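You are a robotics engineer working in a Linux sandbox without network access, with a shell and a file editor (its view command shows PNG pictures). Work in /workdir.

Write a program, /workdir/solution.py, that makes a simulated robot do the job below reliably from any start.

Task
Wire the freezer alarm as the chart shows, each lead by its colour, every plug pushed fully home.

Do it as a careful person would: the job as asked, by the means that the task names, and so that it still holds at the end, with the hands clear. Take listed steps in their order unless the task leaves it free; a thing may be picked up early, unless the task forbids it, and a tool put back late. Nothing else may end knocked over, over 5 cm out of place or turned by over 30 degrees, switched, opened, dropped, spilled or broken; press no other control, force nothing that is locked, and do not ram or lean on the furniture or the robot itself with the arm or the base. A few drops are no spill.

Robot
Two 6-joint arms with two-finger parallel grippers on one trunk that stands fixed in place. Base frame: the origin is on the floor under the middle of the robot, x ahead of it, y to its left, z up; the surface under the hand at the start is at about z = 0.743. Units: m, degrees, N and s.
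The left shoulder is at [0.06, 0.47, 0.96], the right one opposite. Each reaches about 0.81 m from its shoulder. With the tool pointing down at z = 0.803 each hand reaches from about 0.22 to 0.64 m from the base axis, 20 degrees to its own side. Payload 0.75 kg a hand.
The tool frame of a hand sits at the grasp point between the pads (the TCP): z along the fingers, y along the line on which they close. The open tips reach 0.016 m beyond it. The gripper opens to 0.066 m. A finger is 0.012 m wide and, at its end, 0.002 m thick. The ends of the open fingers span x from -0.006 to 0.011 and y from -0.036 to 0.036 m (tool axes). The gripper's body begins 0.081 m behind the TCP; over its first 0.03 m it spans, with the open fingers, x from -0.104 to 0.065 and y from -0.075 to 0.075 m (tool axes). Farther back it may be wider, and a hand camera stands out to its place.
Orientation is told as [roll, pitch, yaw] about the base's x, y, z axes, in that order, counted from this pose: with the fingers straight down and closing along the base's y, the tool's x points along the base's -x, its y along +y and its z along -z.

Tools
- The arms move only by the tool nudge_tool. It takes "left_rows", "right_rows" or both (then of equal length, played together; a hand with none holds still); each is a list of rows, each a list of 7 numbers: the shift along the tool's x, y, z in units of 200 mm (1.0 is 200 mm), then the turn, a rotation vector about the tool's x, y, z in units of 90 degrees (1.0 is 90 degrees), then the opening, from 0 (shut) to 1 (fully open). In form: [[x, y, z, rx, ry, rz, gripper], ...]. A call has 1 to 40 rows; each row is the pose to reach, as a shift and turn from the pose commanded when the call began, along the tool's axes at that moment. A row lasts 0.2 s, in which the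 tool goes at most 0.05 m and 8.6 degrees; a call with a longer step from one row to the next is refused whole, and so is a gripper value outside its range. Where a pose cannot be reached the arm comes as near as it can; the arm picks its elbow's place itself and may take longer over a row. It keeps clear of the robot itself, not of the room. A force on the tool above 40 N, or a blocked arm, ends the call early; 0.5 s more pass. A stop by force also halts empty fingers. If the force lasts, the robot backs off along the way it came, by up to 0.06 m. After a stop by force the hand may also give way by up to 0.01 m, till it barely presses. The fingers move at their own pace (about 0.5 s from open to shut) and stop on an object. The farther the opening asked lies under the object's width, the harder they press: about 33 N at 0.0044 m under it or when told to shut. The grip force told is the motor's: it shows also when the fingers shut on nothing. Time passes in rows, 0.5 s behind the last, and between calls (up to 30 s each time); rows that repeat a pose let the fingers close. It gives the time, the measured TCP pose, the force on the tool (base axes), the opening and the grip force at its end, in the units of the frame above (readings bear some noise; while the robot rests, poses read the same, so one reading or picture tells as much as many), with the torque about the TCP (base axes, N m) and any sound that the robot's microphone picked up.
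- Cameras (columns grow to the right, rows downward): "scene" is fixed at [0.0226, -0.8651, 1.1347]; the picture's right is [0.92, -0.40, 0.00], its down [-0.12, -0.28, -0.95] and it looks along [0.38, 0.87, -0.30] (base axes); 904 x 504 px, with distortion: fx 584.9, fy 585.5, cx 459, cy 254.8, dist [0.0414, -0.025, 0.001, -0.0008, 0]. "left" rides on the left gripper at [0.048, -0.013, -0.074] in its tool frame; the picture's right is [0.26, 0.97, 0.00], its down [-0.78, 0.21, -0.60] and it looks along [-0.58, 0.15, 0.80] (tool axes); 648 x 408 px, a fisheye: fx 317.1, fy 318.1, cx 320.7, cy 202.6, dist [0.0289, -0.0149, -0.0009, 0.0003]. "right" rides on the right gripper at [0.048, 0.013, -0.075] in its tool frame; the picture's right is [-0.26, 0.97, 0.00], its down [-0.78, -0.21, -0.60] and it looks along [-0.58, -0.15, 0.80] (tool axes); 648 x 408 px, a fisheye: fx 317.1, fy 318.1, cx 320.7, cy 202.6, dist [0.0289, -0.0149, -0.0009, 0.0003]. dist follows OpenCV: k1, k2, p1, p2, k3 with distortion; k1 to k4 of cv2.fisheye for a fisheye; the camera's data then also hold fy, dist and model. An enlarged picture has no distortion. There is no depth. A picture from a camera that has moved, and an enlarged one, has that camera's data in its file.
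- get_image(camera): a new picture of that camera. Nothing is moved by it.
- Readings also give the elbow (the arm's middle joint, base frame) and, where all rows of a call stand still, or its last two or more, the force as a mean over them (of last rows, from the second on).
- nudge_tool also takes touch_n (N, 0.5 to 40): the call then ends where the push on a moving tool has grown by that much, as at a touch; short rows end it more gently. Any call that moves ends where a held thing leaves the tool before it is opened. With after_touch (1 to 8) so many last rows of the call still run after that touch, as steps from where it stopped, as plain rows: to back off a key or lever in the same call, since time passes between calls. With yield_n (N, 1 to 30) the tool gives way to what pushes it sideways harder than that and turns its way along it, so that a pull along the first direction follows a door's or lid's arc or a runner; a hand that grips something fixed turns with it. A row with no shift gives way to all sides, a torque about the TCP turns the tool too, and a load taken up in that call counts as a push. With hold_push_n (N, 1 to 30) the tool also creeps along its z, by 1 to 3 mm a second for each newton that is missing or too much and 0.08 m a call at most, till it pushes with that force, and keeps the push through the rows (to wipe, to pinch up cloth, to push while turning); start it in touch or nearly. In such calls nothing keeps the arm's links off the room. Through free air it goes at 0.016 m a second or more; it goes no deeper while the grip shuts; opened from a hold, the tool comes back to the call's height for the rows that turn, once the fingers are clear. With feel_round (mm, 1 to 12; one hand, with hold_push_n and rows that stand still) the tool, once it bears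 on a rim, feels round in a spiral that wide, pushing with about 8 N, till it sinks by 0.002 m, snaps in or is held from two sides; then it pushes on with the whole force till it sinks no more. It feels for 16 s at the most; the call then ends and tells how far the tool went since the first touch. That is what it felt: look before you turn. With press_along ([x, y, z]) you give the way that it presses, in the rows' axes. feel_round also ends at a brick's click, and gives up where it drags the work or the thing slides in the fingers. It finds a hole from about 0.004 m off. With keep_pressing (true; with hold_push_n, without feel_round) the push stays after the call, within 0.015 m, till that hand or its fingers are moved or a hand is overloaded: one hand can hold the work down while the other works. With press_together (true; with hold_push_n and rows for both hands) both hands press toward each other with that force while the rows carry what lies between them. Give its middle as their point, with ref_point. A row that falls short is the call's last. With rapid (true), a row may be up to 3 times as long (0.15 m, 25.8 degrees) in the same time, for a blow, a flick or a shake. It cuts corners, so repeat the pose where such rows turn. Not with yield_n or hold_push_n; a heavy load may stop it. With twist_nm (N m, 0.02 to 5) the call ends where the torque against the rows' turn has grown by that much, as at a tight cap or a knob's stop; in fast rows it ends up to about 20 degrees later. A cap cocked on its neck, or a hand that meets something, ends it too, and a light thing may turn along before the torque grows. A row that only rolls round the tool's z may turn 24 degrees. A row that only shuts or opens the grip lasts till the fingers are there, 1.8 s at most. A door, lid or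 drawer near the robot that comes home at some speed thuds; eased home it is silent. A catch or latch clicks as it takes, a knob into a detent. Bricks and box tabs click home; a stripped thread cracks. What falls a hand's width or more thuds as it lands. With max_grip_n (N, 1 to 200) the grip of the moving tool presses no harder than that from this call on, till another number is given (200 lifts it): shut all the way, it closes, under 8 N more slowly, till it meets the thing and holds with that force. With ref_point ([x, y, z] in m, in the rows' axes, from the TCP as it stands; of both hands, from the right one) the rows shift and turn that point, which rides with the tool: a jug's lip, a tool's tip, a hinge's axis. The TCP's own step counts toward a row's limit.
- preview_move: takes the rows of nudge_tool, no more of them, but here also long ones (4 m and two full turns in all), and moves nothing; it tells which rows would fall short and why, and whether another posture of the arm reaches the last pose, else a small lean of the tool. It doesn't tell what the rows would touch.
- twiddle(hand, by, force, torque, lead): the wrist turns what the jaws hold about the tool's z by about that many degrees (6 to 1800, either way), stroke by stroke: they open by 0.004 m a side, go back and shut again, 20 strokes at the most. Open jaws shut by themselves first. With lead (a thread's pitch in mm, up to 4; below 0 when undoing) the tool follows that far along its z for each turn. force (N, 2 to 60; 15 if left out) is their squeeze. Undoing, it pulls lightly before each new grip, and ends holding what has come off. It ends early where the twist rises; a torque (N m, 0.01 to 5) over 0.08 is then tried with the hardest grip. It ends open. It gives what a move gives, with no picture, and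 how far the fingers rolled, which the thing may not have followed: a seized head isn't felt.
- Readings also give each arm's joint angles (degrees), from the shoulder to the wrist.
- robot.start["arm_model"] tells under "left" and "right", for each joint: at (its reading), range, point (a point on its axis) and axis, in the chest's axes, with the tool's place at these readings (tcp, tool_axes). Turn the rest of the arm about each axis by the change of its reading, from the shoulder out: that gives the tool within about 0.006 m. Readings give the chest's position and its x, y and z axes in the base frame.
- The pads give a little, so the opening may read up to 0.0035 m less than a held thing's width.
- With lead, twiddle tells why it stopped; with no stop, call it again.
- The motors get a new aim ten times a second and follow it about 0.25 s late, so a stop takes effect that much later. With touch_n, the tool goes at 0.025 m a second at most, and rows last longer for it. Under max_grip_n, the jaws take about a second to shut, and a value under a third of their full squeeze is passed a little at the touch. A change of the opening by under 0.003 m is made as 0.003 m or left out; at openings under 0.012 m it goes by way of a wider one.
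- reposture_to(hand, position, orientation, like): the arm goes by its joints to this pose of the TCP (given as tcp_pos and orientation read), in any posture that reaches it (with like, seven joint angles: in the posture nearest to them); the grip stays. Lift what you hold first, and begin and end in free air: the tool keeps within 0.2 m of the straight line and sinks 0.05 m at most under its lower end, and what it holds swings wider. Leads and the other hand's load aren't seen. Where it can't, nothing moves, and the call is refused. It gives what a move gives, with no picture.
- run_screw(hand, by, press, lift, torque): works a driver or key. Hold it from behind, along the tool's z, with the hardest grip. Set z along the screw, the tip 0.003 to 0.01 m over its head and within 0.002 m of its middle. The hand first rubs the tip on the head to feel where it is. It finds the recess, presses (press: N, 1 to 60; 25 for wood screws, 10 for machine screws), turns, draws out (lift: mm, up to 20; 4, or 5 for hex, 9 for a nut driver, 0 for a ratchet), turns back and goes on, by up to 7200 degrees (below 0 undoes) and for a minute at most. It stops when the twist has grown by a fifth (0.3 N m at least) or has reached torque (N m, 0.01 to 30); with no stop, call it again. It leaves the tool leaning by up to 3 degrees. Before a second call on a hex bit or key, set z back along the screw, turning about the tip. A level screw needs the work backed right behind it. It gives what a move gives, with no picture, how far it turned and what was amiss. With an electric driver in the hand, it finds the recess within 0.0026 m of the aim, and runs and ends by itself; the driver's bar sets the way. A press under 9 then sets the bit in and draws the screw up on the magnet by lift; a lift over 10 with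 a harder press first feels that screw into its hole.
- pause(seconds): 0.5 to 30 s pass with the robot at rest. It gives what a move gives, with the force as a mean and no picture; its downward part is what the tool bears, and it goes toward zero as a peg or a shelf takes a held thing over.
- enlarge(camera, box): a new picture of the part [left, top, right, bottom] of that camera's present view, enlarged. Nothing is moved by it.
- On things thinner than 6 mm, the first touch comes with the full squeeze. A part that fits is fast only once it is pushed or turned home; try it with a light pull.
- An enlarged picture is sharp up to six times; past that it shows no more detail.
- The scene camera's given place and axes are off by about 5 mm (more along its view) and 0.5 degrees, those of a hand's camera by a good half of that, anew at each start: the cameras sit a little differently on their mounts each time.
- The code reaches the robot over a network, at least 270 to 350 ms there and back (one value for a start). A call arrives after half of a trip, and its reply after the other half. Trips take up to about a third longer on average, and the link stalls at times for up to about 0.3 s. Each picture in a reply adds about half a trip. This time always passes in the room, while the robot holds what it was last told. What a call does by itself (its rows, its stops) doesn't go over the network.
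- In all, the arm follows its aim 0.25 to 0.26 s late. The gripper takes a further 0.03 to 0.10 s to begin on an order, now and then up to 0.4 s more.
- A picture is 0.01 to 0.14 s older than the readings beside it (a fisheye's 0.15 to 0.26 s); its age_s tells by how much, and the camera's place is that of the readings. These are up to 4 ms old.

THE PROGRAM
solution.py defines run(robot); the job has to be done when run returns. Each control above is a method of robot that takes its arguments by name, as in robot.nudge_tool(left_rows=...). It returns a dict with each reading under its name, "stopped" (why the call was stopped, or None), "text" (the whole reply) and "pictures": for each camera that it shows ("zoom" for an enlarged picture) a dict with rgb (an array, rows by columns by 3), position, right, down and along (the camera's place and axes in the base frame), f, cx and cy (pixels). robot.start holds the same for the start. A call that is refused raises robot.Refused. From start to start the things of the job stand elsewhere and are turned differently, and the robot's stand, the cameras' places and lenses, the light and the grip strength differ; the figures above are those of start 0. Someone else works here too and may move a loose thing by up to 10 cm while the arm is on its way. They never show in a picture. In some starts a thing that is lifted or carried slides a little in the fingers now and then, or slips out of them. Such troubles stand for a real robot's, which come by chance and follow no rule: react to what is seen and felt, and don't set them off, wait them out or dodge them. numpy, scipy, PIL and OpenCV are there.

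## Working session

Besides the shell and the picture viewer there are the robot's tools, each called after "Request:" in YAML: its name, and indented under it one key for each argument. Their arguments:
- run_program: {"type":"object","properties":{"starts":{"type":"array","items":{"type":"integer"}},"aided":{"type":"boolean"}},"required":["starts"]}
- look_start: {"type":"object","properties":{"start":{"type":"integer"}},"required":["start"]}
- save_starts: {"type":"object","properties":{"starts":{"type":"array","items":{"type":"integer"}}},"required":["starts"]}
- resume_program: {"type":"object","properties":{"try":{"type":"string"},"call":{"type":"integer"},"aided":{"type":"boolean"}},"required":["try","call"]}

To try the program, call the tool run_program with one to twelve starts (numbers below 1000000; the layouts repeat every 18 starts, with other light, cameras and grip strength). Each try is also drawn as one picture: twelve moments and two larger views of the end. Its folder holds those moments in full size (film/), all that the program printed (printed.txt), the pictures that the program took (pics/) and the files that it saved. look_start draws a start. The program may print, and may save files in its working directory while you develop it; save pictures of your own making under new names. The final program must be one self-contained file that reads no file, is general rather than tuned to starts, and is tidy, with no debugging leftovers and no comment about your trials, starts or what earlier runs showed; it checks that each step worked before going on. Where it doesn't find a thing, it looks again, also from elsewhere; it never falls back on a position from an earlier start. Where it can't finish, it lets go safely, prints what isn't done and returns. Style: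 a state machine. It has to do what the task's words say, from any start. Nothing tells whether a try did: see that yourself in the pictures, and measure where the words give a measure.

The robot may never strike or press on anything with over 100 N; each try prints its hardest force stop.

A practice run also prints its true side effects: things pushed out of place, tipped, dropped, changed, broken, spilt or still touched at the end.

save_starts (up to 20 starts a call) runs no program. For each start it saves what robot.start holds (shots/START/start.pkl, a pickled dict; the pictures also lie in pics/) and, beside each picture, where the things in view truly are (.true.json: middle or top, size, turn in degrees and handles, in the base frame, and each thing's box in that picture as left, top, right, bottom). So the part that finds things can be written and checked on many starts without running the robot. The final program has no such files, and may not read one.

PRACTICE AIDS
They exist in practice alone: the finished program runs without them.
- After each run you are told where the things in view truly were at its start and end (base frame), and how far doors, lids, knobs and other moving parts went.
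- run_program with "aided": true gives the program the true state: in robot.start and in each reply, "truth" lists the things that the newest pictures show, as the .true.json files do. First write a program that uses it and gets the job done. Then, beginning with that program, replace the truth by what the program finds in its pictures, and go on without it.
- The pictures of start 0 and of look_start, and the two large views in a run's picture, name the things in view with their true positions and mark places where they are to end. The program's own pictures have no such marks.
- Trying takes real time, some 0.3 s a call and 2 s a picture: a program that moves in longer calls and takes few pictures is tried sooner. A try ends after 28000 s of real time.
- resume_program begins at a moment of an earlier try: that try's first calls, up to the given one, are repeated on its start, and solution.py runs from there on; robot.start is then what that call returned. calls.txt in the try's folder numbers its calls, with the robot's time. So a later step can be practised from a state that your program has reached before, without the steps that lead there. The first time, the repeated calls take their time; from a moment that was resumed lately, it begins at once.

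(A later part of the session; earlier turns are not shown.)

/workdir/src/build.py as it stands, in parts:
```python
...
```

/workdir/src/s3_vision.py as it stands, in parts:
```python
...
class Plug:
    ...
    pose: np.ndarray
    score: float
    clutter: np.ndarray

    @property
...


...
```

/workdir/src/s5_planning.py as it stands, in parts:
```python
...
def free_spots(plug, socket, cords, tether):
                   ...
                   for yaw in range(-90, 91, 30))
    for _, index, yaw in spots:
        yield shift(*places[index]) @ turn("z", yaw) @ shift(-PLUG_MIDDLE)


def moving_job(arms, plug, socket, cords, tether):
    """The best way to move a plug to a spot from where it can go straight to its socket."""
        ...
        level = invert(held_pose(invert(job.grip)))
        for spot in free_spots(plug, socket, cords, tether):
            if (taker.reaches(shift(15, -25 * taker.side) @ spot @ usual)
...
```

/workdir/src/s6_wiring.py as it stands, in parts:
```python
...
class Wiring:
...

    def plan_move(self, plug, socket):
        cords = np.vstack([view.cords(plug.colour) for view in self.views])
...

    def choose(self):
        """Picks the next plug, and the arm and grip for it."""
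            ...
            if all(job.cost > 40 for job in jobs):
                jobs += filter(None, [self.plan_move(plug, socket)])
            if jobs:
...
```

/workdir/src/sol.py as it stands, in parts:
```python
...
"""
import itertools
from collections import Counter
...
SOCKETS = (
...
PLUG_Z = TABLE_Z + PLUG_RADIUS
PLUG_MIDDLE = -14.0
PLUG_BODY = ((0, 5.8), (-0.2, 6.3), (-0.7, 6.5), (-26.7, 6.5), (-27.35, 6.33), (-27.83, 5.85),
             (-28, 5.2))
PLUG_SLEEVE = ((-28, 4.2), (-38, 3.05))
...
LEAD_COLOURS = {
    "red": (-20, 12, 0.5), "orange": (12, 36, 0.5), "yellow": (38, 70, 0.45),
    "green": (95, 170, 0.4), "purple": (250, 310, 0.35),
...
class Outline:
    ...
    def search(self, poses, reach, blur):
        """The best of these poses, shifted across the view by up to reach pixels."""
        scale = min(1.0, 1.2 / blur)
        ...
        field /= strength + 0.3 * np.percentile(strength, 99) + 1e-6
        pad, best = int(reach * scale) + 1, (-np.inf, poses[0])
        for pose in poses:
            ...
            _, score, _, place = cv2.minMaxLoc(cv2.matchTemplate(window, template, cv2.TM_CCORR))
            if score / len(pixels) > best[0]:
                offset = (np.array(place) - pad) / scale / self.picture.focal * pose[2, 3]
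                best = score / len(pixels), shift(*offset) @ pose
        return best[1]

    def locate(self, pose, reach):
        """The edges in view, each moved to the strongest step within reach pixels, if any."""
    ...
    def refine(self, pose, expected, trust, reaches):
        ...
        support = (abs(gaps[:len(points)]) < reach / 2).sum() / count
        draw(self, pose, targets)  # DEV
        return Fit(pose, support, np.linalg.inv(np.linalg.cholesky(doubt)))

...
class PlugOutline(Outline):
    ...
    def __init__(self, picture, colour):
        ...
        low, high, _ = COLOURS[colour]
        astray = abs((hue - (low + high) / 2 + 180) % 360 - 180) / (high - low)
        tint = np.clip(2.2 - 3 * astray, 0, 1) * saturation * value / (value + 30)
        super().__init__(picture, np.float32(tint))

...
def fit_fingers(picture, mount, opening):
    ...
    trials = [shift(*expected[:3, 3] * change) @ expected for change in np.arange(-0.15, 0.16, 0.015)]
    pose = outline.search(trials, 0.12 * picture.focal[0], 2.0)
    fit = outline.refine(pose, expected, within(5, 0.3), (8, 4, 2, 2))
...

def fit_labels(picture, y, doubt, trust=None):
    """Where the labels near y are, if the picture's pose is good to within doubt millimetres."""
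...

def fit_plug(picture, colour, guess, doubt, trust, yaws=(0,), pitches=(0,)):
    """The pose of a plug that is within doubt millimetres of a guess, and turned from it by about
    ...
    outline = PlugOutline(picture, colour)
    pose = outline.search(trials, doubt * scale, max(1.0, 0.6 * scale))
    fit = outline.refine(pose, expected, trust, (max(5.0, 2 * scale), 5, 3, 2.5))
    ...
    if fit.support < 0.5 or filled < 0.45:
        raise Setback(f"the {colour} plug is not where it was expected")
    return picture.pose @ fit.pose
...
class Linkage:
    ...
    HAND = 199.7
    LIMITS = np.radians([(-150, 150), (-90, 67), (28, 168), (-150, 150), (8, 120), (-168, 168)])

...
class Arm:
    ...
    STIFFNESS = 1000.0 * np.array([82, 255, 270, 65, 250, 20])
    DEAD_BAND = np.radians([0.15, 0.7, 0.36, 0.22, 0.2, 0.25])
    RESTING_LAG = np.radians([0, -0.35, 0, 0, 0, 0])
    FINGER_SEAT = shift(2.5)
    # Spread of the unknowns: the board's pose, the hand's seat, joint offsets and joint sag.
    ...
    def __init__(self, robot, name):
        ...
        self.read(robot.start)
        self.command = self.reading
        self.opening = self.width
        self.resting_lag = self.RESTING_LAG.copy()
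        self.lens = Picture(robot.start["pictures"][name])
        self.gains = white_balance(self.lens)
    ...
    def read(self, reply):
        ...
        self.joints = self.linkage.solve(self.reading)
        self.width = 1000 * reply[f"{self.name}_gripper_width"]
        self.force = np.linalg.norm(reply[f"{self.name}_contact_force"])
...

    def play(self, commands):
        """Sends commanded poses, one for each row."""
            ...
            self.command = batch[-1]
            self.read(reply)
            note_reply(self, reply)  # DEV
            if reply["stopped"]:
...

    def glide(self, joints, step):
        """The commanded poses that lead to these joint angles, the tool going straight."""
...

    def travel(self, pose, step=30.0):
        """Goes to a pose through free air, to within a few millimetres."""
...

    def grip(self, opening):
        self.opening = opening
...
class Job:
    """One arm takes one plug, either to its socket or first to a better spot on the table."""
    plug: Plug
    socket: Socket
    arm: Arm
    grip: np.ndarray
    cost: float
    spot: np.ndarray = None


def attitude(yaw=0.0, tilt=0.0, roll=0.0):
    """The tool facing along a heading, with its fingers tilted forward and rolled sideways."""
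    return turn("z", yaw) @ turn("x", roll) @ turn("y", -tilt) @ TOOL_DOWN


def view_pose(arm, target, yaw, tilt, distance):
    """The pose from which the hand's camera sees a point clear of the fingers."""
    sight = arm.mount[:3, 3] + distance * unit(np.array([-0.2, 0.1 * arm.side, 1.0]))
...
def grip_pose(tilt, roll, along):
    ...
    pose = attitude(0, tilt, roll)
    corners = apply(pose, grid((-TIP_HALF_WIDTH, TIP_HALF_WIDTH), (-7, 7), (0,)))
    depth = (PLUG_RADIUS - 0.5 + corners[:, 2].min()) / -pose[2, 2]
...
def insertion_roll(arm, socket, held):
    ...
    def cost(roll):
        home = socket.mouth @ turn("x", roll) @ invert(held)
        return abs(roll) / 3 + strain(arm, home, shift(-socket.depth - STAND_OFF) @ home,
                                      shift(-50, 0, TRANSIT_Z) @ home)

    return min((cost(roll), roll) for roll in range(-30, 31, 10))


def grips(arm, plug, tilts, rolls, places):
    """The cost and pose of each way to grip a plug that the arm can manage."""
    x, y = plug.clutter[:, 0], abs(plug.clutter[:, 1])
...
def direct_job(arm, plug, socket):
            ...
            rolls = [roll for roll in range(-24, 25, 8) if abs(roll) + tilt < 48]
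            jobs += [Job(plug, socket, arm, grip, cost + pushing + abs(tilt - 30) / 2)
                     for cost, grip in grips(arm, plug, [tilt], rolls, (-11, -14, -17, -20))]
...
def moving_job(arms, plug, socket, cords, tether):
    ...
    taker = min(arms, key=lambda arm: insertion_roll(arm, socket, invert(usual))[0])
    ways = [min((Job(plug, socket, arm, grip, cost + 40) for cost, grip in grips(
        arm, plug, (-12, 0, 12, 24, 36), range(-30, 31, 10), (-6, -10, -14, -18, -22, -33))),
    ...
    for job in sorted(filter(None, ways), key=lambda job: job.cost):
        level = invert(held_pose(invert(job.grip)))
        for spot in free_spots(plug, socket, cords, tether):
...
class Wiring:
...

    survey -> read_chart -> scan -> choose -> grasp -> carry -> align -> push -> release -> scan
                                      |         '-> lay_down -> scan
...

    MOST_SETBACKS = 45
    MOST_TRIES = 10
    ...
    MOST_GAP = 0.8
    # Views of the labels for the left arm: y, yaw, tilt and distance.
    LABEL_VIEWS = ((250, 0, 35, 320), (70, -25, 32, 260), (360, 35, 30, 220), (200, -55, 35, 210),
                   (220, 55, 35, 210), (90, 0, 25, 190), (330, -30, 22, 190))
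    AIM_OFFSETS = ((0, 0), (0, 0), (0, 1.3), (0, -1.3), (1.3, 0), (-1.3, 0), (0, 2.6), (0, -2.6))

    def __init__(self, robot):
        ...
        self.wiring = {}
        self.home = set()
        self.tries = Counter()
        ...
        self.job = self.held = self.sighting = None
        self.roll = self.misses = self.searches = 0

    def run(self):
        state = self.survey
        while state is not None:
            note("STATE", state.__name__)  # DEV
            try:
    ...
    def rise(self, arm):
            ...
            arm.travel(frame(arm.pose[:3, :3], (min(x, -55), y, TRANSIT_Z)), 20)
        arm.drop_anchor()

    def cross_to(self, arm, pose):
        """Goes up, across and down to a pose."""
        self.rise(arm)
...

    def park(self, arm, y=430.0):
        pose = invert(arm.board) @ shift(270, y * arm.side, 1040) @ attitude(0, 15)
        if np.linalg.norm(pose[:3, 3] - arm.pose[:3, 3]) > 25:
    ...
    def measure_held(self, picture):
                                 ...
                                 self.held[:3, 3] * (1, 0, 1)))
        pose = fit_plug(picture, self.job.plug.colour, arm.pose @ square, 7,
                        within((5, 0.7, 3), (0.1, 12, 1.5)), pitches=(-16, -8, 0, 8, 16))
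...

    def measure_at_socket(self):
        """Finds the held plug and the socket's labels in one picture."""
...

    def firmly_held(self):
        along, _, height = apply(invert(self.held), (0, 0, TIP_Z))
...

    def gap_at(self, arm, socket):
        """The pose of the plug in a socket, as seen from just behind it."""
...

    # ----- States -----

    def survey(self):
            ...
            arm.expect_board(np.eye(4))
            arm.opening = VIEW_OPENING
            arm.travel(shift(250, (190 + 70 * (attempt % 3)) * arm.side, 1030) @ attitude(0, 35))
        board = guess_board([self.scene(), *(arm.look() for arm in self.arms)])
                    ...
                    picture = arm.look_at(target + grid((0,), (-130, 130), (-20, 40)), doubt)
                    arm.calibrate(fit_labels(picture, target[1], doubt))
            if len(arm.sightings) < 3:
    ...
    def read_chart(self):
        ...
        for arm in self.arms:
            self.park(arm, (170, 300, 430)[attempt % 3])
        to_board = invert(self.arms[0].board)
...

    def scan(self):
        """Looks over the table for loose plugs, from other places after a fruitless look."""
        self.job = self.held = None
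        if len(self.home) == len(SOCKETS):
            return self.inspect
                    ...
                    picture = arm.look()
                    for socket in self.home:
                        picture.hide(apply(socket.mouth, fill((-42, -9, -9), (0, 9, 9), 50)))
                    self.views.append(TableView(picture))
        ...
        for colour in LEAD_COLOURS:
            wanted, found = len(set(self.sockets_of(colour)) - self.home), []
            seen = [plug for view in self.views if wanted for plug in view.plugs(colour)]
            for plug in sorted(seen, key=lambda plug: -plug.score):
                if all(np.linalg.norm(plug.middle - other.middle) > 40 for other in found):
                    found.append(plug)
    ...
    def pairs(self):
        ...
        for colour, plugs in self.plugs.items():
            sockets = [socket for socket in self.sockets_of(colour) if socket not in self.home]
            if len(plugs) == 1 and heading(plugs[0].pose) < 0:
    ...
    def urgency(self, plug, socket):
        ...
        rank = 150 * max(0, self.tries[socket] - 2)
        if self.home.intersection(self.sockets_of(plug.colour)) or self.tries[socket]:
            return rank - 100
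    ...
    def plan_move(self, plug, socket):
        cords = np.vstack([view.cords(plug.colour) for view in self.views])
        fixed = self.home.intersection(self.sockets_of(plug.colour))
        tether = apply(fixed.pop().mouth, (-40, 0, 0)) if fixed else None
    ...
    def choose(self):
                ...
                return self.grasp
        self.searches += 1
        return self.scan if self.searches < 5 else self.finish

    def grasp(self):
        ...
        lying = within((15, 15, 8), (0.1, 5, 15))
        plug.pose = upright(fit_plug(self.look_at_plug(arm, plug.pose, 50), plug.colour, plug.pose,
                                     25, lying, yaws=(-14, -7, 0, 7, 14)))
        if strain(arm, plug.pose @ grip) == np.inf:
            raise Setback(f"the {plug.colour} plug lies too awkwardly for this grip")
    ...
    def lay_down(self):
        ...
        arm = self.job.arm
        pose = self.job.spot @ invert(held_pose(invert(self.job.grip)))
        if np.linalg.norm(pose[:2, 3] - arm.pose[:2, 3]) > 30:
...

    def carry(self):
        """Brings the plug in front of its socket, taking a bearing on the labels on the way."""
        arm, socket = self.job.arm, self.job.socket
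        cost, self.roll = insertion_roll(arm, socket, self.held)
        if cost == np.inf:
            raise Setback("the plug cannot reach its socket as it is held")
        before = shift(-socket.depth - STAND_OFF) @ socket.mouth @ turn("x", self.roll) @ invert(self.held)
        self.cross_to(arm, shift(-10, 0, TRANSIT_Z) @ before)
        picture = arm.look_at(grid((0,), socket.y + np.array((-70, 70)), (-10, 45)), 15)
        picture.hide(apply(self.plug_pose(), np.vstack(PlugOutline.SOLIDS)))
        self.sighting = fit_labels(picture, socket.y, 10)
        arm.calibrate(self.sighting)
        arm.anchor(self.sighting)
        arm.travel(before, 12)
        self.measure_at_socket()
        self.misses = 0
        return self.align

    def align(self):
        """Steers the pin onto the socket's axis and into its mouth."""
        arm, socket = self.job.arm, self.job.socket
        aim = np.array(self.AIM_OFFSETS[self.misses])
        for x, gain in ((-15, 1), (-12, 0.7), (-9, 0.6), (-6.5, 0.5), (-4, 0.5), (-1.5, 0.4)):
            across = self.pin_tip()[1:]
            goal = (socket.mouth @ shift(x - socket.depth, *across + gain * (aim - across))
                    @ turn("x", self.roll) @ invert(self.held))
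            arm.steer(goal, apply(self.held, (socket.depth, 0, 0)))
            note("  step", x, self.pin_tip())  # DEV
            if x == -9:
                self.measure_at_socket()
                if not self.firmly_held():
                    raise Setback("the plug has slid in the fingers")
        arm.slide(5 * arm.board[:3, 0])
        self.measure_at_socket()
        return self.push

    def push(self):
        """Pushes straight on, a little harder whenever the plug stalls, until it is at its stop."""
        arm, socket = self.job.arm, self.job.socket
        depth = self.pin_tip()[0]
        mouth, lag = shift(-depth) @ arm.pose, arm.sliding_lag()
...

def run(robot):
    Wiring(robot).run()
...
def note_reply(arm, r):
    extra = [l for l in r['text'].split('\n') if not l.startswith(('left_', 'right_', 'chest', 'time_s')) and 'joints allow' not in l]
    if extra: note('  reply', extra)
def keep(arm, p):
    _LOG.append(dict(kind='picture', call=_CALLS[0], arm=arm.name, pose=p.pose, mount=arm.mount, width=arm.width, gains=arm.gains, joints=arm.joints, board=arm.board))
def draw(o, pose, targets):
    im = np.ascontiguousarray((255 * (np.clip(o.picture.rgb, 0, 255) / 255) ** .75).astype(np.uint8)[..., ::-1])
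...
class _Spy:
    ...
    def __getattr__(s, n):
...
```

View /workdir/tmp/a.png

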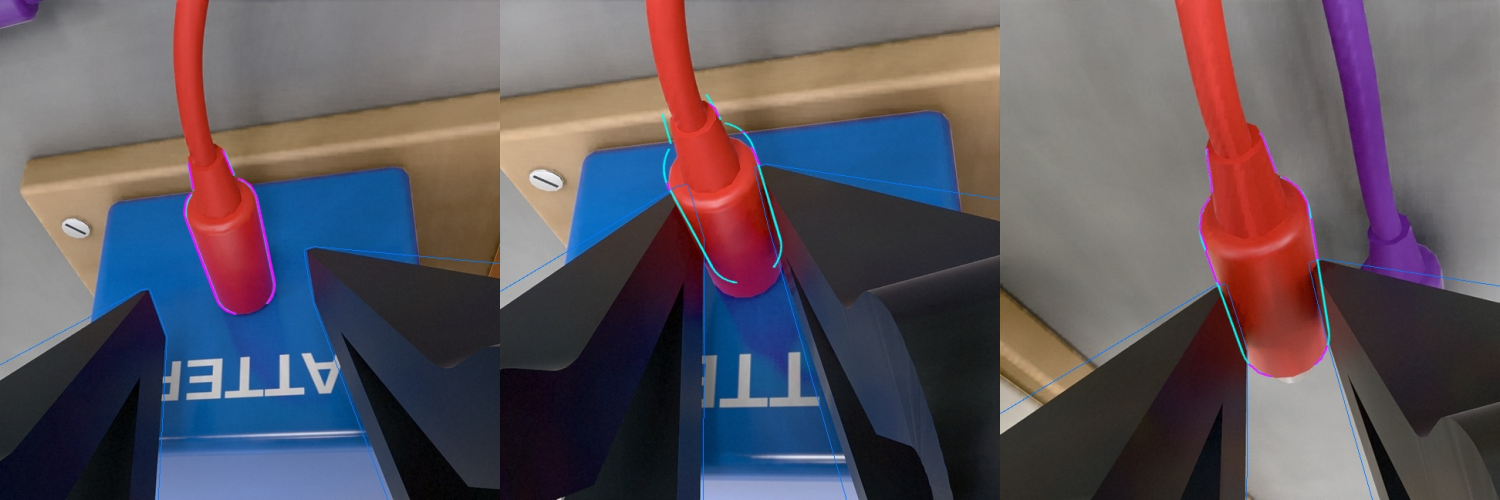

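```bash
cd /workdir/src && mkdir -p ../bak && cp s?_*.py hook.py ../bak/ && python3 - <<'E'
import re
def sub(f,a,b,n=1):
    s=open(f).read(); assert s.count(a)>=1,(f,a); open(f,'w').write(s.replace(a,b) if n==0 else s.replace(a,b,n))
def between(f,a,b,new):
    s=open(f).read(); i=s.index(a); j=s.index(b,i) if b else len(s); open(f,'w').write(s[:i]+new+s[j:])
open('ed.py','w').write('''def sub(f,a,b,n=1):
    s=open(f).read(); assert s.count(a)>=1,(f,a); open(f,'w').write(s.replace(a,b) if n==0 else s.replace(a,b,n))
def between(f,a,b,new):
    s=open(f).read(); i=s.index(a); j=s.index(b,i) if b else len(s); open(f,'w').write(s[:i]+new+s[j:])
''')
f='s2_model.py'
sub(f,'"red": (-20, 12, 0.5)','"red": (-35, 12, 0.5)')
f='s3_vision.py'
sub(f,'''        astray = abs((hue - (low + high) / 2 + 180) % 360 - 180) / (high - low)
        tint = np.clip(2.2 - 3 * astray, 0, 1) * saturation * value / (value + 30)
''','''        astray = abs((hue - (low + high) / 2 + 180) % 360 - 180) - (high - low) / 2
        tint = np.clip(0.7 - astray / 9, 0, 1) * saturation * value / (value + 30)
''')
between(f,'def fit_labels(','def fit_plug(','''def fit_labels(picture, y, doubt, trust):
    """Where the labels near y are, if the picture's pose is good to within doubt millimetres."""
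    origin = shift(0, y, 15)
    expected = invert(picture.pose) @ origin
    distance = np.linalg.norm(expected[:3, 3])
    scale = picture.focal[0] / distance
    steps = int(doubt / distance * 20)
    trials = [shift(*expected[:3, 3] * (1 + 0.035 * farther)) @ turn("z", 2 * rolled)
              @ frame(expected[:3, :3], 0)
              for farther, rolled in itertools.product(range(-steps, steps + 1), repeat=2)]
    outline = LabelOutline(picture, origin, 65)
    pose = outline.search(trials, doubt * scale, max(1.0, 0.5 * scale))[0]
    fit = outline.refine(pose, expected, trust, (max(3.0, scale), 3, 2.5))
    for span in (125, 200):
        fit = LabelOutline(picture, origin, span).refine(fit.pose, expected, trust, (3, 2.5, 2.5))
    note("labels", y, "support", fit.support, "moved", to_vector(invert(expected) @ fit.pose))  # DEV
    draw(LabelOutline(picture, origin, 200), fit.pose)  # DEV
    if fit.support < 0.55:
        raise Setback("the labels are not where they were expected")
    fit.origin = origin
    return fit


def colour_share(picture, colour, pose):
    """How much of a plug's body at this pose shows the colour."""
    core = picture.pixels(apply(pose, fill((-26, -4, 0), (-2, 4, 0), 2)))
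    return sample(colour_masks(picture.rgb, [colour])[colour], core).mean()


''')
between(f,'    pose = outline.search(trials, doubt * scale, max(1.0, 0.6 * scale))','        raise Setback(f"the {colour} plug is not','''    starts = outline.search(trials, doubt * scale, max(1.0, 0.6 * scale))[:3]
    fit = max((outline.refine(start, expected, trust, (max(5.0, 2 * scale), 5, 3, 2.5))
               for start in starts), key=lambda fit: fit.support)
    filled = colour_share(picture, colour, picture.pose @ fit.pose)
    note("plug", colour, "support", fit.support, "filled", filled, "moved", to_vector(invert(expected) @ fit.pose))  # DEV
    draw(outline, fit.pose)  # DEV
    if fit.support < 0.5 or filled < 0.45:
''')
sub(f,'outline.search(trials, 0.12 * picture.focal[0], 2.0)','outline.search(trials, 0.12 * picture.focal[0], 2.0)[0]')
sub(f,'"""The best of these poses, shifted across the view by up to reach pixels."""','"""These poses, each shifted across the view by up to reach pixels, the best first."""')
sub(f,'pad, best = int(reach * scale) + 1, (-np.inf, poses[0])','pad, found = int(reach * scale) + 1, [(-np.inf, poses[0])]')
between(f,'            if score / len(pixels) > best[0]:','    def locate','''            offset = (np.array(place) - pad) / scale / self.picture.focal * pose[2, 3]
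            found.append((score / len(pixels), shift(*offset) @ pose))
        return [pose for _, pose in sorted(found, key=lambda entry: -entry[0])]

''')
sub(f,'        draw(self, pose, targets)  # DEV\n','')

f='s4_arm.py'
sub(f,'(-90, 67)','(-36, 67)')
between(f,'    DEAD_BAND = ','    FINGER_SEAT','''    # A joint sticks while its command is within a band; gravity shifts and widens that band in
    # proportion to the tool's leverage on the joint.
    FRICTION = np.radians([0.16, 0.1, 0.25, 0.22, 0.2, 0.23])
    LOAD_FRICTION = np.radians([0, 0.7, 0.3, 0, 0, 0]) / 500
    SAG = np.radians([0, 1.0, 0.65, 1.8, 0.7, 0]) / 500
    MOST_WAIST_LAG = np.radians(6.6)
''')
sub(f,'''        self.command = self.reading
        self.opening = self.width
        self.resting_lag = self.RESTING_LAG.copy()
''','''        self.command, self.command_known = self.reading, False
        self.opening = self.width
        self.drag = np.zeros(6)
''')
sub(f,'''        self.width = 1000 * reply''','''        self.posture = list(reply[f"{self.name}_joint angles"])
        self.width = 1000 * reply''')
sub(f,'''    def play(self, commands):''','''    def settle_command(self):
        """Commands the present pose outright, where the last command is not known exactly."""
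        if self.command_known:
            return
        pose = self.linkage.pose(self.joints + self.band(self.joints)[0])
        angles = Rotation.from_matrix((pose @ TOOL_DOWN)[:3, :3]).as_euler("xyz", degrees=True)
        with contextlib.suppress(self.robot.Refused):
            reply = self.robot.reposture_to(hand=self.name, position=(pose[:3, 3] / 1000).tolist(),
                                            orientation=angles.tolist(), like=self.posture)
            self.command, self.command_known = pose, True
            self.take(reply)

    def take(self, reply):
        self.read(reply)
        note_reply(self, reply)  # DEV
        if reply["stopped"]:
            self.command, self.command_known = self.reading, False
            raise Setback(f"the {self.name} arm was {reply['stopped']}")

    def play(self, commands):''')
between(f,'''            self.read(reply)
            note_reply''','    def glide','''            self.take(reply)

''')
between(f,'    def travel(','    def grip(','''    def band(self, joints):
        """The middle and half the width of the lags at which each joint sticks."""
        leverage = self.linkage.jacobian(joints)[2]
        return self.SAG * leverage + self.drag, self.FRICTION + self.LOAD_FRICTION * abs(leverage)

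    def learn_drag(self, before):
        """Shifts each joint's band to agree with a move through free air."""
        middle, width = self.band(self.joints)
        moved, tension = self.joints - before, self.lag - middle
        trust = np.clip((np.degrees(abs(moved)) - 0.08) / 0.4, 0, 0.4)
        change = trust * (tension - np.sign(moved) * width)
        self.drag += np.clip(change, 0.6 * (tension - width), 0.6 * (tension + width))

    def travel(self, pose, step=30.0):
        """Goes to a pose through free air, to within a few millimetres."""
        joints = self.joints_for(pose)
        if self.linkage.margins(joints).min() < -2.5:
            raise Setback(f"the {self.name} arm cannot reach its goal")
        self.drag /= 2
        middle, width = self.band(joints)
        note_path(self, self.glide(joints, step))  # DEV
        self.play(self.glide(joints + middle + np.clip(joints - self.joints, -width, width), step))

    def steer(self, pose, point=(0, 0, TIP_Z), turning=True):
        """A short move that brings a point of the tool to its place in this pose, allowing for
        the joints that stick until their command has crossed their band."""
        goal = self.linkage.pose(self.joints_for(pose))
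        spin = to_vector(goal @ invert(self.reading))[3:]
        spin *= turning and np.linalg.norm(spin) > 1.0
        error = self.board[:3, :3] @ (apply(pose, point) - apply(self.pose, point))
        jacobian = self.linkage.jacobian(self.joints, point)
        middle, width = self.band(self.joints)
        tension, move = self.lag - middle, error.copy()
        for _ in range(300):
            pull = tension + np.linalg.solve(jacobian, np.r_[move, np.radians(spin)])
            miss = error - jacobian[:3] @ (pull - np.clip(pull, -width, width))
            if np.linalg.norm(miss) < 0.1:
                break
            move += 0.3 * miss
        before, pivot = self.joints, shift(*apply(self.command, point))
        count = int(max(np.linalg.norm(move) / 4, np.linalg.norm(spin) / 3)) + 1
        self.play([pivot @ from_vector(np.r_[move, spin] * part) @ invert(pivot) @ self.command
                   for part in np.arange(1, count + 1) / count])
        self.learn_drag(before)

    def give(self, point, force):
        """How far the joints yield to a push along the board's x at a point of the tool. What the
        waist cannot bear is made up for by leaning sideways."""
        ahead, aside = self.board[:3, :2].T @ self.linkage.jacobian(self.joints, point)[:3]
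        torques, most = ahead * force, self.MOST_WAIST_LAG * self.STIFFNESS[0]
        torques += aside * (np.clip(torques[0], -most, most) - torques[0]) / aside[0]
        return torques / self.STIFFNESS

    def press(self, pose, point, force):
        """Slides on along the board's x to a pose, pushing with this force."""
        middle, width = self.band(self.joints)
        forward = np.r_[self.board[:3, 0], 0, 0, 0]
        rates = np.linalg.solve(self.linkage.jacobian(self.joints), forward)
        lag = middle + np.clip(3 * rates, -width, width) + self.give(point, force)
        self.play(self.glide(self.joints_for(pose) + lag, 8.0))

    def rock(self, pose, point, force):
        """Pushes with this force while swinging a little about the point, to undo a jam."""
        lag = self.band(self.joints)[0] + self.give(point, force)
        pivot = shift(*apply(pose, point))
        swings = [self.joints_for(pivot @ turn("z", 1.8 * side) @ invert(pivot) @ pose) + lag
                  for side in (1, 1, 0, -1, -1, 0)]
        self.play(self.glide(swings[0], 15.0) + [self.linkage.pose(swing) for swing in swings[1:]])

    def relax(self):
        """Takes the load off the joints without moving the tool."""
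        self.play(self.glide(self.joints + self.band(self.joints)[0], 15.0))

''')
sub('s1_geometry.py','import itertools','import contextlib\nimport itertools')
f='s5_planning.py'
sub(f,'(-7, 7), (0,)))','(-9, 9), (0,)))')
between(f,'''        return abs(roll) / 3 + strain''','def grips','''        return abs(roll) / 3 + strain(arm, home, shift(-socket.depth - STAND_OFF) @ home,
                                      shift(-50, 0, TRANSIT_Z) @ home)

    lever = abs(apply(invert(arm.board), arm.linkage.shoulder)[1] - socket.y)
    return min((cost(roll) + max(0, lever - 420) / 6, roll) for roll in range(-30, 31, 10))


''')

f='s6_wiring.py'
between(f,'    survey -> read','    """\n\n    MOST','''    survey -> read_chart -> scan -> choose -> grasp -> lay_down -> scan
                             |                  '-> carry -> align -> push -> release -> check
                             '-> inspect -> check or finish             '-> back_off -> carry
    check -> scan, or regrip -> push where a gap is left. A Setback leads to recover -> scan.
''')
between(f,'    MOST_SETBACKS','    # Views of the labels','''    MOST_SETBACKS = 60
    MOST_TRIES = 12
    MOST_REGRIPS = 4
    MOST_PUSH = 30.0
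    MOST_GAP = 0.8
''')
between(f,'        self.home = set()','    def run(self)','''        self.gaps = {}
        self.checked = set()
        self.tries, self.regrips, self.setbacks = Counter(), Counter(), Counter()
        self.views, self.plugs, self.mirages = [], {}, []
        self.job = self.held = None
        self.roll = self.misses = self.touch = self.searches = 0

''')
sub(f,'''    def run(self):
        state = self.survey
''','''    def run(self):
        state = self.survey
        state = restore(self) or state  # DEV
''')
sub(f,'note("STATE", state.__name__)  # DEV','note_state(self, state)  # DEV')
sub(f,'''        arm.drop_anchor()

    def cross_to''','''        arm.drop_anchor()
        arm.settle_command()

    def cross_to''')
sub(f,'def park(self, arm, y=430.0):','def park(self, arm, y=420.0):')
sub(f,'shift(270, y * arm.side, 1040) @ attitude(0, 15)','shift(280, y * arm.side, 1040) @ attitude(0, 5)')
sub(f,'(170, 300, 430)','(170, 300, 420)')
between(f,'    def measure_at_socket','    def firmly_held','''    def take_bearing(self, picture, plug_pose):
        """Anchors the arm's pose to the labels by the socket, as far as the plug leaves them free."""
        arm, labels = self.job.arm, copy.deepcopy(picture)
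        labels.hide(apply(plug_pose, np.vstack(PlugOutline.SOLIDS)))
        arm.drop_anchor()
        labels.pose = arm.pose @ arm.mount
        arm.anchor(fit_labels(labels, self.job.socket.y, 6, within(0.3, 0.1)))
        picture.pose = arm.pose @ arm.mount

    def measure_at_socket(self):
        """Finds the held plug and the socket's labels in one picture."""
        picture = self.look_at_plug(self.job.arm, self.plug_pose(), 14, self.job.socket)
        before = self.pin_tip()  # DEV
        self.measure_held(picture)
        self.take_bearing(picture, self.plug_pose())
        note("TIP", self.pin_tip(), "was", before, "angles", to_vector(upright(self.plug_pose()))[4:])  # DEV

    def tip_at(self, x, y=0.0, z=0.0):
        """The tool's pose that puts the pin's tip here, counted from the socket's mouth."""
        socket = self.job.socket
        return socket.mouth @ shift(x - socket.depth, y, z) @ turn("x", self.roll) @ invert(self.held)

''')
between(f,'    def gap_at','    # ----- States','')
sub(f,'''            arm.opening = VIEW_OPENING
            arm.travel(shift(250, (190 + 70 * (attempt % 3))''','''            arm.settle_command()
            arm.opening = VIEW_OPENING
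            arm.travel(shift(250, (190 + 40 * (attempt % 3))''')
sub(f,'fit_labels(picture, target[1], doubt))','fit_labels(picture, target[1], doubt, within(doubt, doubt / 12)))')
sub(f,'if len(self.home) == len(SOCKETS):','if len(self.gaps) == len(SOCKETS):')
sub(f,'''                    for socket in self.home:
                        picture.hide(apply(socket.mouth, fill((-42, -9, -9), (0, 9, 9), 50)))''','''                    for socket in self.gaps:
                        picture.hide(apply(socket.mouth, fill((-48, -9, -9), (0, 9, 9), 50)))''')
between(f,'            wanted, found = ','                if all(np.linalg.norm(plug.middle - other','''            wanted, found = len(self.empty_sockets(colour)), []
            seen = [plug for view in self.views if wanted for plug in view.plugs(colour)]
            for plug, mirage in itertools.product(seen, self.mirages):
                if mirage.colour == colour and np.linalg.norm(plug.middle - mirage.middle) < 30:
                    plug.score -= 0.25
            seen = [plug for plug in seen if plug.score > 0.95 - 0.08 * self.searches]
            for plug in sorted(seen, key=lambda plug: -plug.score):
''')
sub(f,'''    def scan(self):''','''    def empty_sockets(self, colour):
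        return [socket for socket in self.sockets_of(colour) if socket not in self.gaps]

    def scan(self):''')
sub(f,'sockets = [socket for socket in self.sockets_of(colour) if socket not in self.home]','sockets = self.empty_sockets(colour)')
sub(f,'if self.home.intersection(self.sockets_of(plug.colour)) or','if len(self.empty_sockets(plug.colour)) == 1 or')
sub(f,'fixed = self.home.intersection(self.sockets_of(plug.colour))','fixed = self.gaps.keys() & self.sockets_of(plug.colour)')
sub(f,'''                self.searches = 0
                note_job''','''                self.searches = self.misses = self.touch = 0
                self.checked.clear()
                note_job''')
sub(f,'''        self.searches += 1
        return self.scan if self.searches < 5 else self.finish
''','''        self.searches = (self.searches + 1) % 5
        if self.searches:
            return self.scan
        if self.mirages:
            self.mirages = []
            return self.scan
        return self.inspect
''')
between(f,'''        plug.pose = upright(fit_plug(self.look_at_plug(arm, plug.pose, 50)''','        if strain(arm, plug.pose @ grip) ==','''        self.mirages.append(plug)
        plug.pose = upright(fit_plug(self.look_at_plug(arm, plug.pose, 50), plug.colour, plug.pose,
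                                     25, lying, yaws=(-14, -7, 0, 7, 14)))
        self.mirages.pop()
''')
between(f,'    def carry(self):','def run(robot)','''    def carry(self):
        """Brings the plug down in front of its socket."""
        arm = self.job.arm
        cost, self.roll = insertion_roll(arm, self.job.socket, self.held)
        if cost == np.inf:
            raise Setback("the plug cannot reach its socket as it is held")
        self.cross_to(arm, self.tip_at(-STAND_OFF - 20, z=25))
        arm.travel(self.tip_at(-STAND_OFF), 8)
        self.measure_at_socket()
        return self.align

    def align(self):
        """Steers the pin onto the socket's axis and into its mouth."""
        arm, socket = self.job.arm, self.job.socket
        # The pictures tell distance least well, so a touch that seemed to come early or late
        # shifts the aim along the line of sight.
        sight = socket.mouth[:3, 3] - (arm.pose @ arm.mount)[:3, 3]
        aim = self.AIM_OFFSETS[self.misses] + self.touch * sight[1:] / sight[0]
        for x, gain in self.APPROACH:
            across = self.pin_tip()[1:]
            arm.steer(self.tip_at(x, *across + gain * (aim - across)),
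                      apply(self.held, (socket.depth, 0, 0)), turning=x < -13)
            note("  step", x, self.pin_tip(), "aim", aim)  # DEV
            if x == -9:
                self.measure_at_socket()
                if not self.firmly_held():
                    raise Setback("the plug has slid in the fingers")
        self.measure_at_socket()
        return self.push

    def push(self):
        """Pushes straight on, harder and with a rocking whenever the plug stalls, past its snap."""
        arm, socket = self.job.arm, self.job.socket
        depth = self.pin_tip()[0]
        mouth = shift(-depth) @ arm.pose
        force, advance, since_snap = 2.0, np.inf, 0
        while force <= self.MOST_PUSH and since_snap < 3 and depth < socket.depth + 6:
            pivot = apply(self.held, (socket.depth - np.clip(depth / 2, 0, 8), 0, 0))
            if force >= 6 and (advance < 0.6 or since_snap):
                arm.rock(shift(depth + 1) @ mouth, pivot, force)
            else:
                arm.press(shift(depth + 1) @ mouth, pivot, force)
            advance = self.pin_tip()[0] - depth
            depth += advance
            since_snap += since_snap > 0 or "snap" in arm.heard
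            note("  push", force, self.pin_tip(), "F", arm.force, "w", arm.width, arm.heard)  # DEV
            if depth > 4:
                self.gaps[socket] = np.inf
            elif force >= (8 if depth < 2.5 else 16):
                return self.back_off
            force += 2.0 * (advance < 1.5)
            if arm.force > 35:
                break
        return self.release

    def back_off(self):
        """Draws back from a missed socket, to try again a little aside."""
        arm = self.job.arm
        arm.relax()
        self.measure_at_socket()
        self.touch = np.clip((self.touch + self.pin_tip()[0]) / 2, -1.5, 1.5)
        arm.travel(shift(-STAND_OFF) @ arm.pose, 6)
        self.misses += 1
        if self.misses == len(self.AIM_OFFSETS):
            raise Setback(f"the pin does not find {self.job.socket}")
        return self.carry

    def release(self):
        """Lets go of the plug in its socket."""
        arm = self.job.arm
        self.held = None
        arm.relax()
        arm.grip(GRASP_OPENING + 9)
        arm.travel(arm.pose @ shift(z=-22), 8)
        return self.check

    def check(self):
        """Measures how far the plug stands proud of its socket."""
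        arm, socket, colour = self.job.arm, self.job.socket, self.wiring[self.job.socket]
        self.checked.add(socket)
        picture = self.look_at_plug(arm, socket.mouth, 30, socket)
        self.take_bearing(picture, shift(-8) @ socket.mouth)
        if colour_share(picture, colour, shift(-5) @ socket.mouth) < 0.25:
            self.gaps.pop(socket, None)
            raise Setback(f"no plug is in {socket}")
        pose = fit_plug(picture, colour, shift(-2) @ socket.mouth, 9,
                        within((8, 0.1, 0.01), (0.1, 0.02, 1)))
        self.gaps[socket] = PLUG_SEATED_X - pose[0, 3]
        note("SEATED", socket, to_vector(invert(socket.mouth) @ pose))  # DEV
        if self.gaps[socket] > self.MOST_GAP and self.regrips[socket] < self.MOST_REGRIPS:
            self.checked.remove(socket)
            self.regrips[socket] += 1
            if self.regrips[socket] != 2:
                return self.regrip
        return self.scan

    def regrip(self):
        """Takes hold again of a plug that is not home."""
        arm, socket = self.job.arm, self.job.socket
        held = invert(grip_pose(30, 0, PLUG_MIDDLE - 3))
        _, roll = insertion_roll(arm, socket, held)
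        goal = shift(-self.gaps[socket]) @ socket.mouth @ turn("x", roll) @ invert(held)
        arm.settle_command()
        for back in (14, 7, 2, 0):
            arm.steer(goal @ shift(z=-back))
        arm.grip(0)
        self.held = held
        self.measure_at_socket()
        return self.push

    def inspect(self):
        """Goes to the next plug that has not been looked at since a lead was last handled."""
        held = invert(grip_pose(30, 0, PLUG_MIDDLE))
        for socket in SOCKETS:
            if socket in self.gaps and socket not in self.checked:
                options = [(*insertion_roll(arm, socket, held), arm) for arm in self.arms]
                options.sort(key=lambda option: option[0])
                other_arm = self.regrips[socket] == 2 and options[1][0] < 30
                cost, roll, arm = options[int(other_arm)]
                self.job = Job(socket, arm, cost)
                self.make_way_for(arm)
                arm.opening = GRASP_OPENING + 9
                self.cross_to(arm, socket.mouth @ turn("x", roll) @ invert(held) @ shift(z=-25))
                return self.check
        return self.finish

    def recover(self):
        """Lets go of whatever is held and clears the table for a new look."""
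        job = self.job
        if self.held is not None and job.socket in self.gaps:
            return self.release
        if self.held is not None and job.spot is None:
            here = self.plug_pose() @ shift(PLUG_MIDDLE)
            job.spot = (shift(min(here[0, 3], -110), here[1, 3], PLUG_Z) @ turn("z", heading(here))
                        @ shift(-PLUG_MIDDLE))
            if strain(job.arm, job.spot @ job.level_grip) == np.inf:
                job.spot = job.plug.pose @ job.grip @ invert(job.level_grip)
            return self.lay_down
        self.held = None
        for arm in self.arms:
            if arm.opening < GRASP_OPENING:
                arm.grip(GRASP_OPENING + 3)
            self.rise(arm)
        return self.scan

    def finish(self):
        """Takes both hands clear and tells what is left undone."""
        undone = [str(socket) for socket in SOCKETS if self.gaps.get(socket, np.inf) > self.MOST_GAP]
        print(f"Not done: no plug is home in {', '.join(undone)}." if undone else "All plugs are home.")
        for arm in self.arms:
            arm.grip(VIEW_OPENING)
            self.park(arm)


''')
sub(f,'''    AIM_OFFSETS = ((0, 0), (0, 0), (0, 1.3), (0, -1.3), (1.3, 0), (-1.3, 0), (0, 2.6), (0, -2.6))
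''','''    # The steps toward a socket: where the pin's tip goes, and the share of its error made good.
    APPROACH = ((-17, 0.9), (-14, 0.8), (-11.5, 0.7), (-9, 0.7), (-6.5, 0.7), (-4, 0.7),
                (-1.8, 0.7), (2.5, 0.8))
    AIM_OFFSETS = ((0, 0), (0, 0), (0, 1.3), (0, -1.3), (1.3, 0), (-1.3, 0))
''')
sub(f,'pose = self.job.spot @ invert(held_pose(invert(self.job.grip)))','pose = self.job.spot @ self.job.level_grip')
sub(f,'fit_plug(picture, self.job.plug.colour, arm.pose @ square','fit_plug(picture, self.wiring[self.job.socket], arm.pose @ square')
sub('s1_geometry.py','import itertools','import copy\nimport itertools')
sub('s2_model.py','PLUG_MIDDLE = -14.0\n','PLUG_MIDDLE = -14.0\nPLUG_SEATED_X = 1.0\n')
f='s5_planning.py'
between(f,'    plug: Plug\n','def attitude','''    socket: Socket
    arm: Arm
    cost: float
    plug: Plug = None
    grip: np.ndarray = None
    spot: np.ndarray = None

    @property
    def level_grip(self):
        """The grip, rolled about the pin until both fingertips are equally high."""
        return invert(held_pose(invert(self.grip)))


''')
sub(f,'Job(plug, socket, arm, grip, cost + pushing + abs(tilt - 30) / 2)','Job(socket, arm, cost + pushing + abs(tilt - 30) / 2, plug, grip)')
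sub(f,'Job(plug, socket, arm, grip, cost + 40)','Job(socket, arm, cost + 40, plug, grip)')
sub(f,'level = invert(held_pose(invert(job.grip)))','level = job.level_grip')

f='hook.py'
sub(f,"'chest', 'time_s'))","'chest', 'time_s', 'stops so'))")
sub(f,'def draw(o, pose, targets):\n','def draw(o, pose):\n    targets = o.locate(pose, 2.5)[1]\n')
sub(f,'def keep(arm, p):','''_RESTORE = None; _LIMIT = [1400]
def _plain(x):
    if isinstance(x, Socket): return ('S', SOCKETS.index(x))
    if isinstance(x, Arm): return ('A', x.side)
    if isinstance(x, (Job, Plug)): return ('O', type(x).__name__, _plain(vars(x)))
    if isinstance(x, dict): return ('D', isinstance(x, Counter), [(_plain(k), _plain(v)) for k, v in x.items()])
    if isinstance(x, (list, set)): return ('L', isinstance(x, set), [_plain(v) for v in x])
    if isinstance(x, np.ndarray): return ('N', x.shape, x.ravel().tolist())
    return ('V', x.item() if isinstance(x, np.generic) else x)
def _rich(x, w):
    k = x[0]
    if k == 'S': return SOCKETS[x[1]]
    if k == 'A': return w.arms[x[1] < 0]
    if k == 'O': return globals()[x[1]](**_rich(x[2], w))
    if k == 'D': return (Counter if x[1] else dict)({_rich(a, w): _rich(b, w) for a, b in x[2]})
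    if k == 'L': return (set if x[1] else list)(_rich(v, w) for v in x[2])
    if k == 'N': return np.array(x[2]).reshape(x[1])
    return x[1]
def note_state(w, state):
    note('STATE', state.__name__)
    _LOG.append(dict(kind='state', call=_CALLS[0], state=state.__name__, w=_plain({k: v for k, v in vars(w).items() if k not in ('robot', 'arms', 'views')}),
                     arms=[_plain({k: v for k, v in vars(a).items() if k not in ('robot', 'lens', 'linkage')}) for a in w.arms]))
    if _CALLS[0] > _LIMIT[0] and state.__name__ == 'scan': raise _Enough()
class _Enough(Exception): pass
def restore(w, e=None):
    e = e or _RESTORE
    if e is None: return None
    vars(w).update(_rich(e['w'], w)); _CALLS[0] = e['call']
    for a, s in zip(w.arms, e['arms']): vars(a).update(_rich(s, w))
    return getattr(w, e['state'])
def keep(arm, p):''')
sub(f,"s.start = robot.start; s.Refused = robot.Refused; _LOG.append(dict(kind='start', call=0, reply=robot.start))","""s.start = robot.start if _RESTORE is None else _first(); s.Refused = robot.Refused; _LOG.append(dict(kind='start', call=0, reply=s.start))""")
sub(f,'class _Spy:','''def _first():
    s = _RESTORE['start']
    for p in s['pictures'].values(): p['rgb'] = np.full(p['rgb'], 128, np.uint8)
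    return s
class _Spy:''')
sub(f,"        except Exception: print","        except _Enough: print('DEV LIMIT')\n        except Exception: print")
open('res.py','w').write('''"""res.py RUN CALL [more calls]: builds a solution that goes on from the last state that began at or before CALL."""
import sys,build,copy
open('/workdir/src/sol.py','w').write(build.source())
from off import *
L,P=load(sys.argv[1]); c=max(e['call'] for e in L if e['kind']=='state' and e['call']<=int(sys.argv[2]))
es=[e for e in L if e['kind']=='state' and e['call']==c]; e=dict(es[-1]); s={k:v for k,v in L[0]['reply'].items() if k.startswith(('left_','right_'))}
s['pictures']={n:{k:(v.shape if k=='rgb' else np.asarray(v).tolist()) for k,v in p.items()} for n,p in L[0]['reply']['pictures'].items()}
e['start']=s
if len(sys.argv)>4: e['state']=sys.argv[4]
open('/workdir/solution.py','w').write(build.source()+f"inf=np.inf\\n_RESTORE={e!r}\\n_LIMIT[0]={c+int(sys.argv[3]) if len(sys.argv)>3 else 3000}\\n")
print('resume at call',c,[x['state'] for x in es])
''')
E
python3 build.py && python3 -m pyflakes sol.py 2>&1 | head; python3 -c "import sol"; grep -n "home\b\|resting_lag\|DEAD_BAND\|sighting" s6_wiring.py s5_planning.py | head -20
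```

```text
python3.13: No module named pyflakes
s6_wiring.py:174:                    doubt = (60, 35, 20)[min(len(arm.sightings), 2)]
s6_wiring.py:178:            if len(arm.sightings) < 3:
s6_wiring.py:438:        """Takes hold again of a plug that is not home."""
s6_wiring.py:489:        print(f"Not done: no plug is home in {', '.join(undone)}." if undone else "All plugs are home.")
s5_planning.py:71:        home = socket.mouth @ turn("x", roll) @ invert(held)
s5_planning.py:72:        return abs(roll) / 3 + strain(arm, home, shift(-socket.depth - STAND_OFF) @ home,
s5_planning.py:73:                                      shift(-50, 0, TRANSIT_Z) @ home)
```

```bash
cd /workdir/src && python3 - <<'E'
from ed import *
f='s6_wiring.py'
between(f,'    def plan_move(self','    def choose(self)','''    def spots_for(self, plug, socket):
        """Places to lay a plug down that its lead can reach."""
        cords = np.vstack([np.zeros((0, 3)), *(view.cords(plug.colour) for view in self.views)])
        fixed = self.gaps.keys() & self.sockets_of(plug.colour)
        tether = apply(fixed.pop().mouth, (-40, 0, 0)) if fixed else None
        return free_spots(plug, socket, cords, tether)

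''')
sub(f,'[self.plan_move(plug, socket)]','[moving_job(self.arms, plug, socket, self.spots_for(plug, socket))]')
between(f,'            here = self.plug_pose() @','        self.held = None\n        for arm','''            spots = self.spots_for(Plug(self.wiring[job.socket], self.plug_pose()), job.socket)
            job.spot = next((spot for spot in spots if strain(job.arm, spot @ job.level_grip) < 10), None)
            if job.spot is not None:
                return self.lay_down
''')
sub(f,'''                return self.regrip
        return self.scan
''','''                return self.regrip
        return self.inspect if self.job.plug is None else self.scan
''')
sub(f,'self.job = Job(socket, arm, cost)','self.job = Job(socket, arm, cost, grip=invert(held))')
sub(f,'''        arm.relax()
        self.measure_at_socket()
''','''        self.gaps.pop(self.job.socket, None)
        arm.relax()
        self.measure_at_socket()
''')
sub('s3_vision.py','''    score: float
    clutter: np.ndarray
''','''    score: float = 0.0
    clutter: np.ndarray = None
''')
f='s5_planning.py'
sub(f,'''    for _, index, yaw in spots:
        yield shift(*places[index]) @ turn("z", yaw) @ shift(-PLUG_MIDDLE)
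''','''    return [shift(*places[index]) @ turn("z", yaw) @ shift(-PLUG_MIDDLE) for _, index, yaw in spots]
''')
sub(f,'def moving_job(arms, plug, socket, cords, tether):','def moving_job(arms, plug, socket, spots):')
sub(f,'for spot in free_spots(plug, socket, cords, tether):','for spot in spots:')
sub('hook.py','_LIMIT = [1400]','_LIMIT = [950]')
E
python3 build.py
```

```text
(no output)
```

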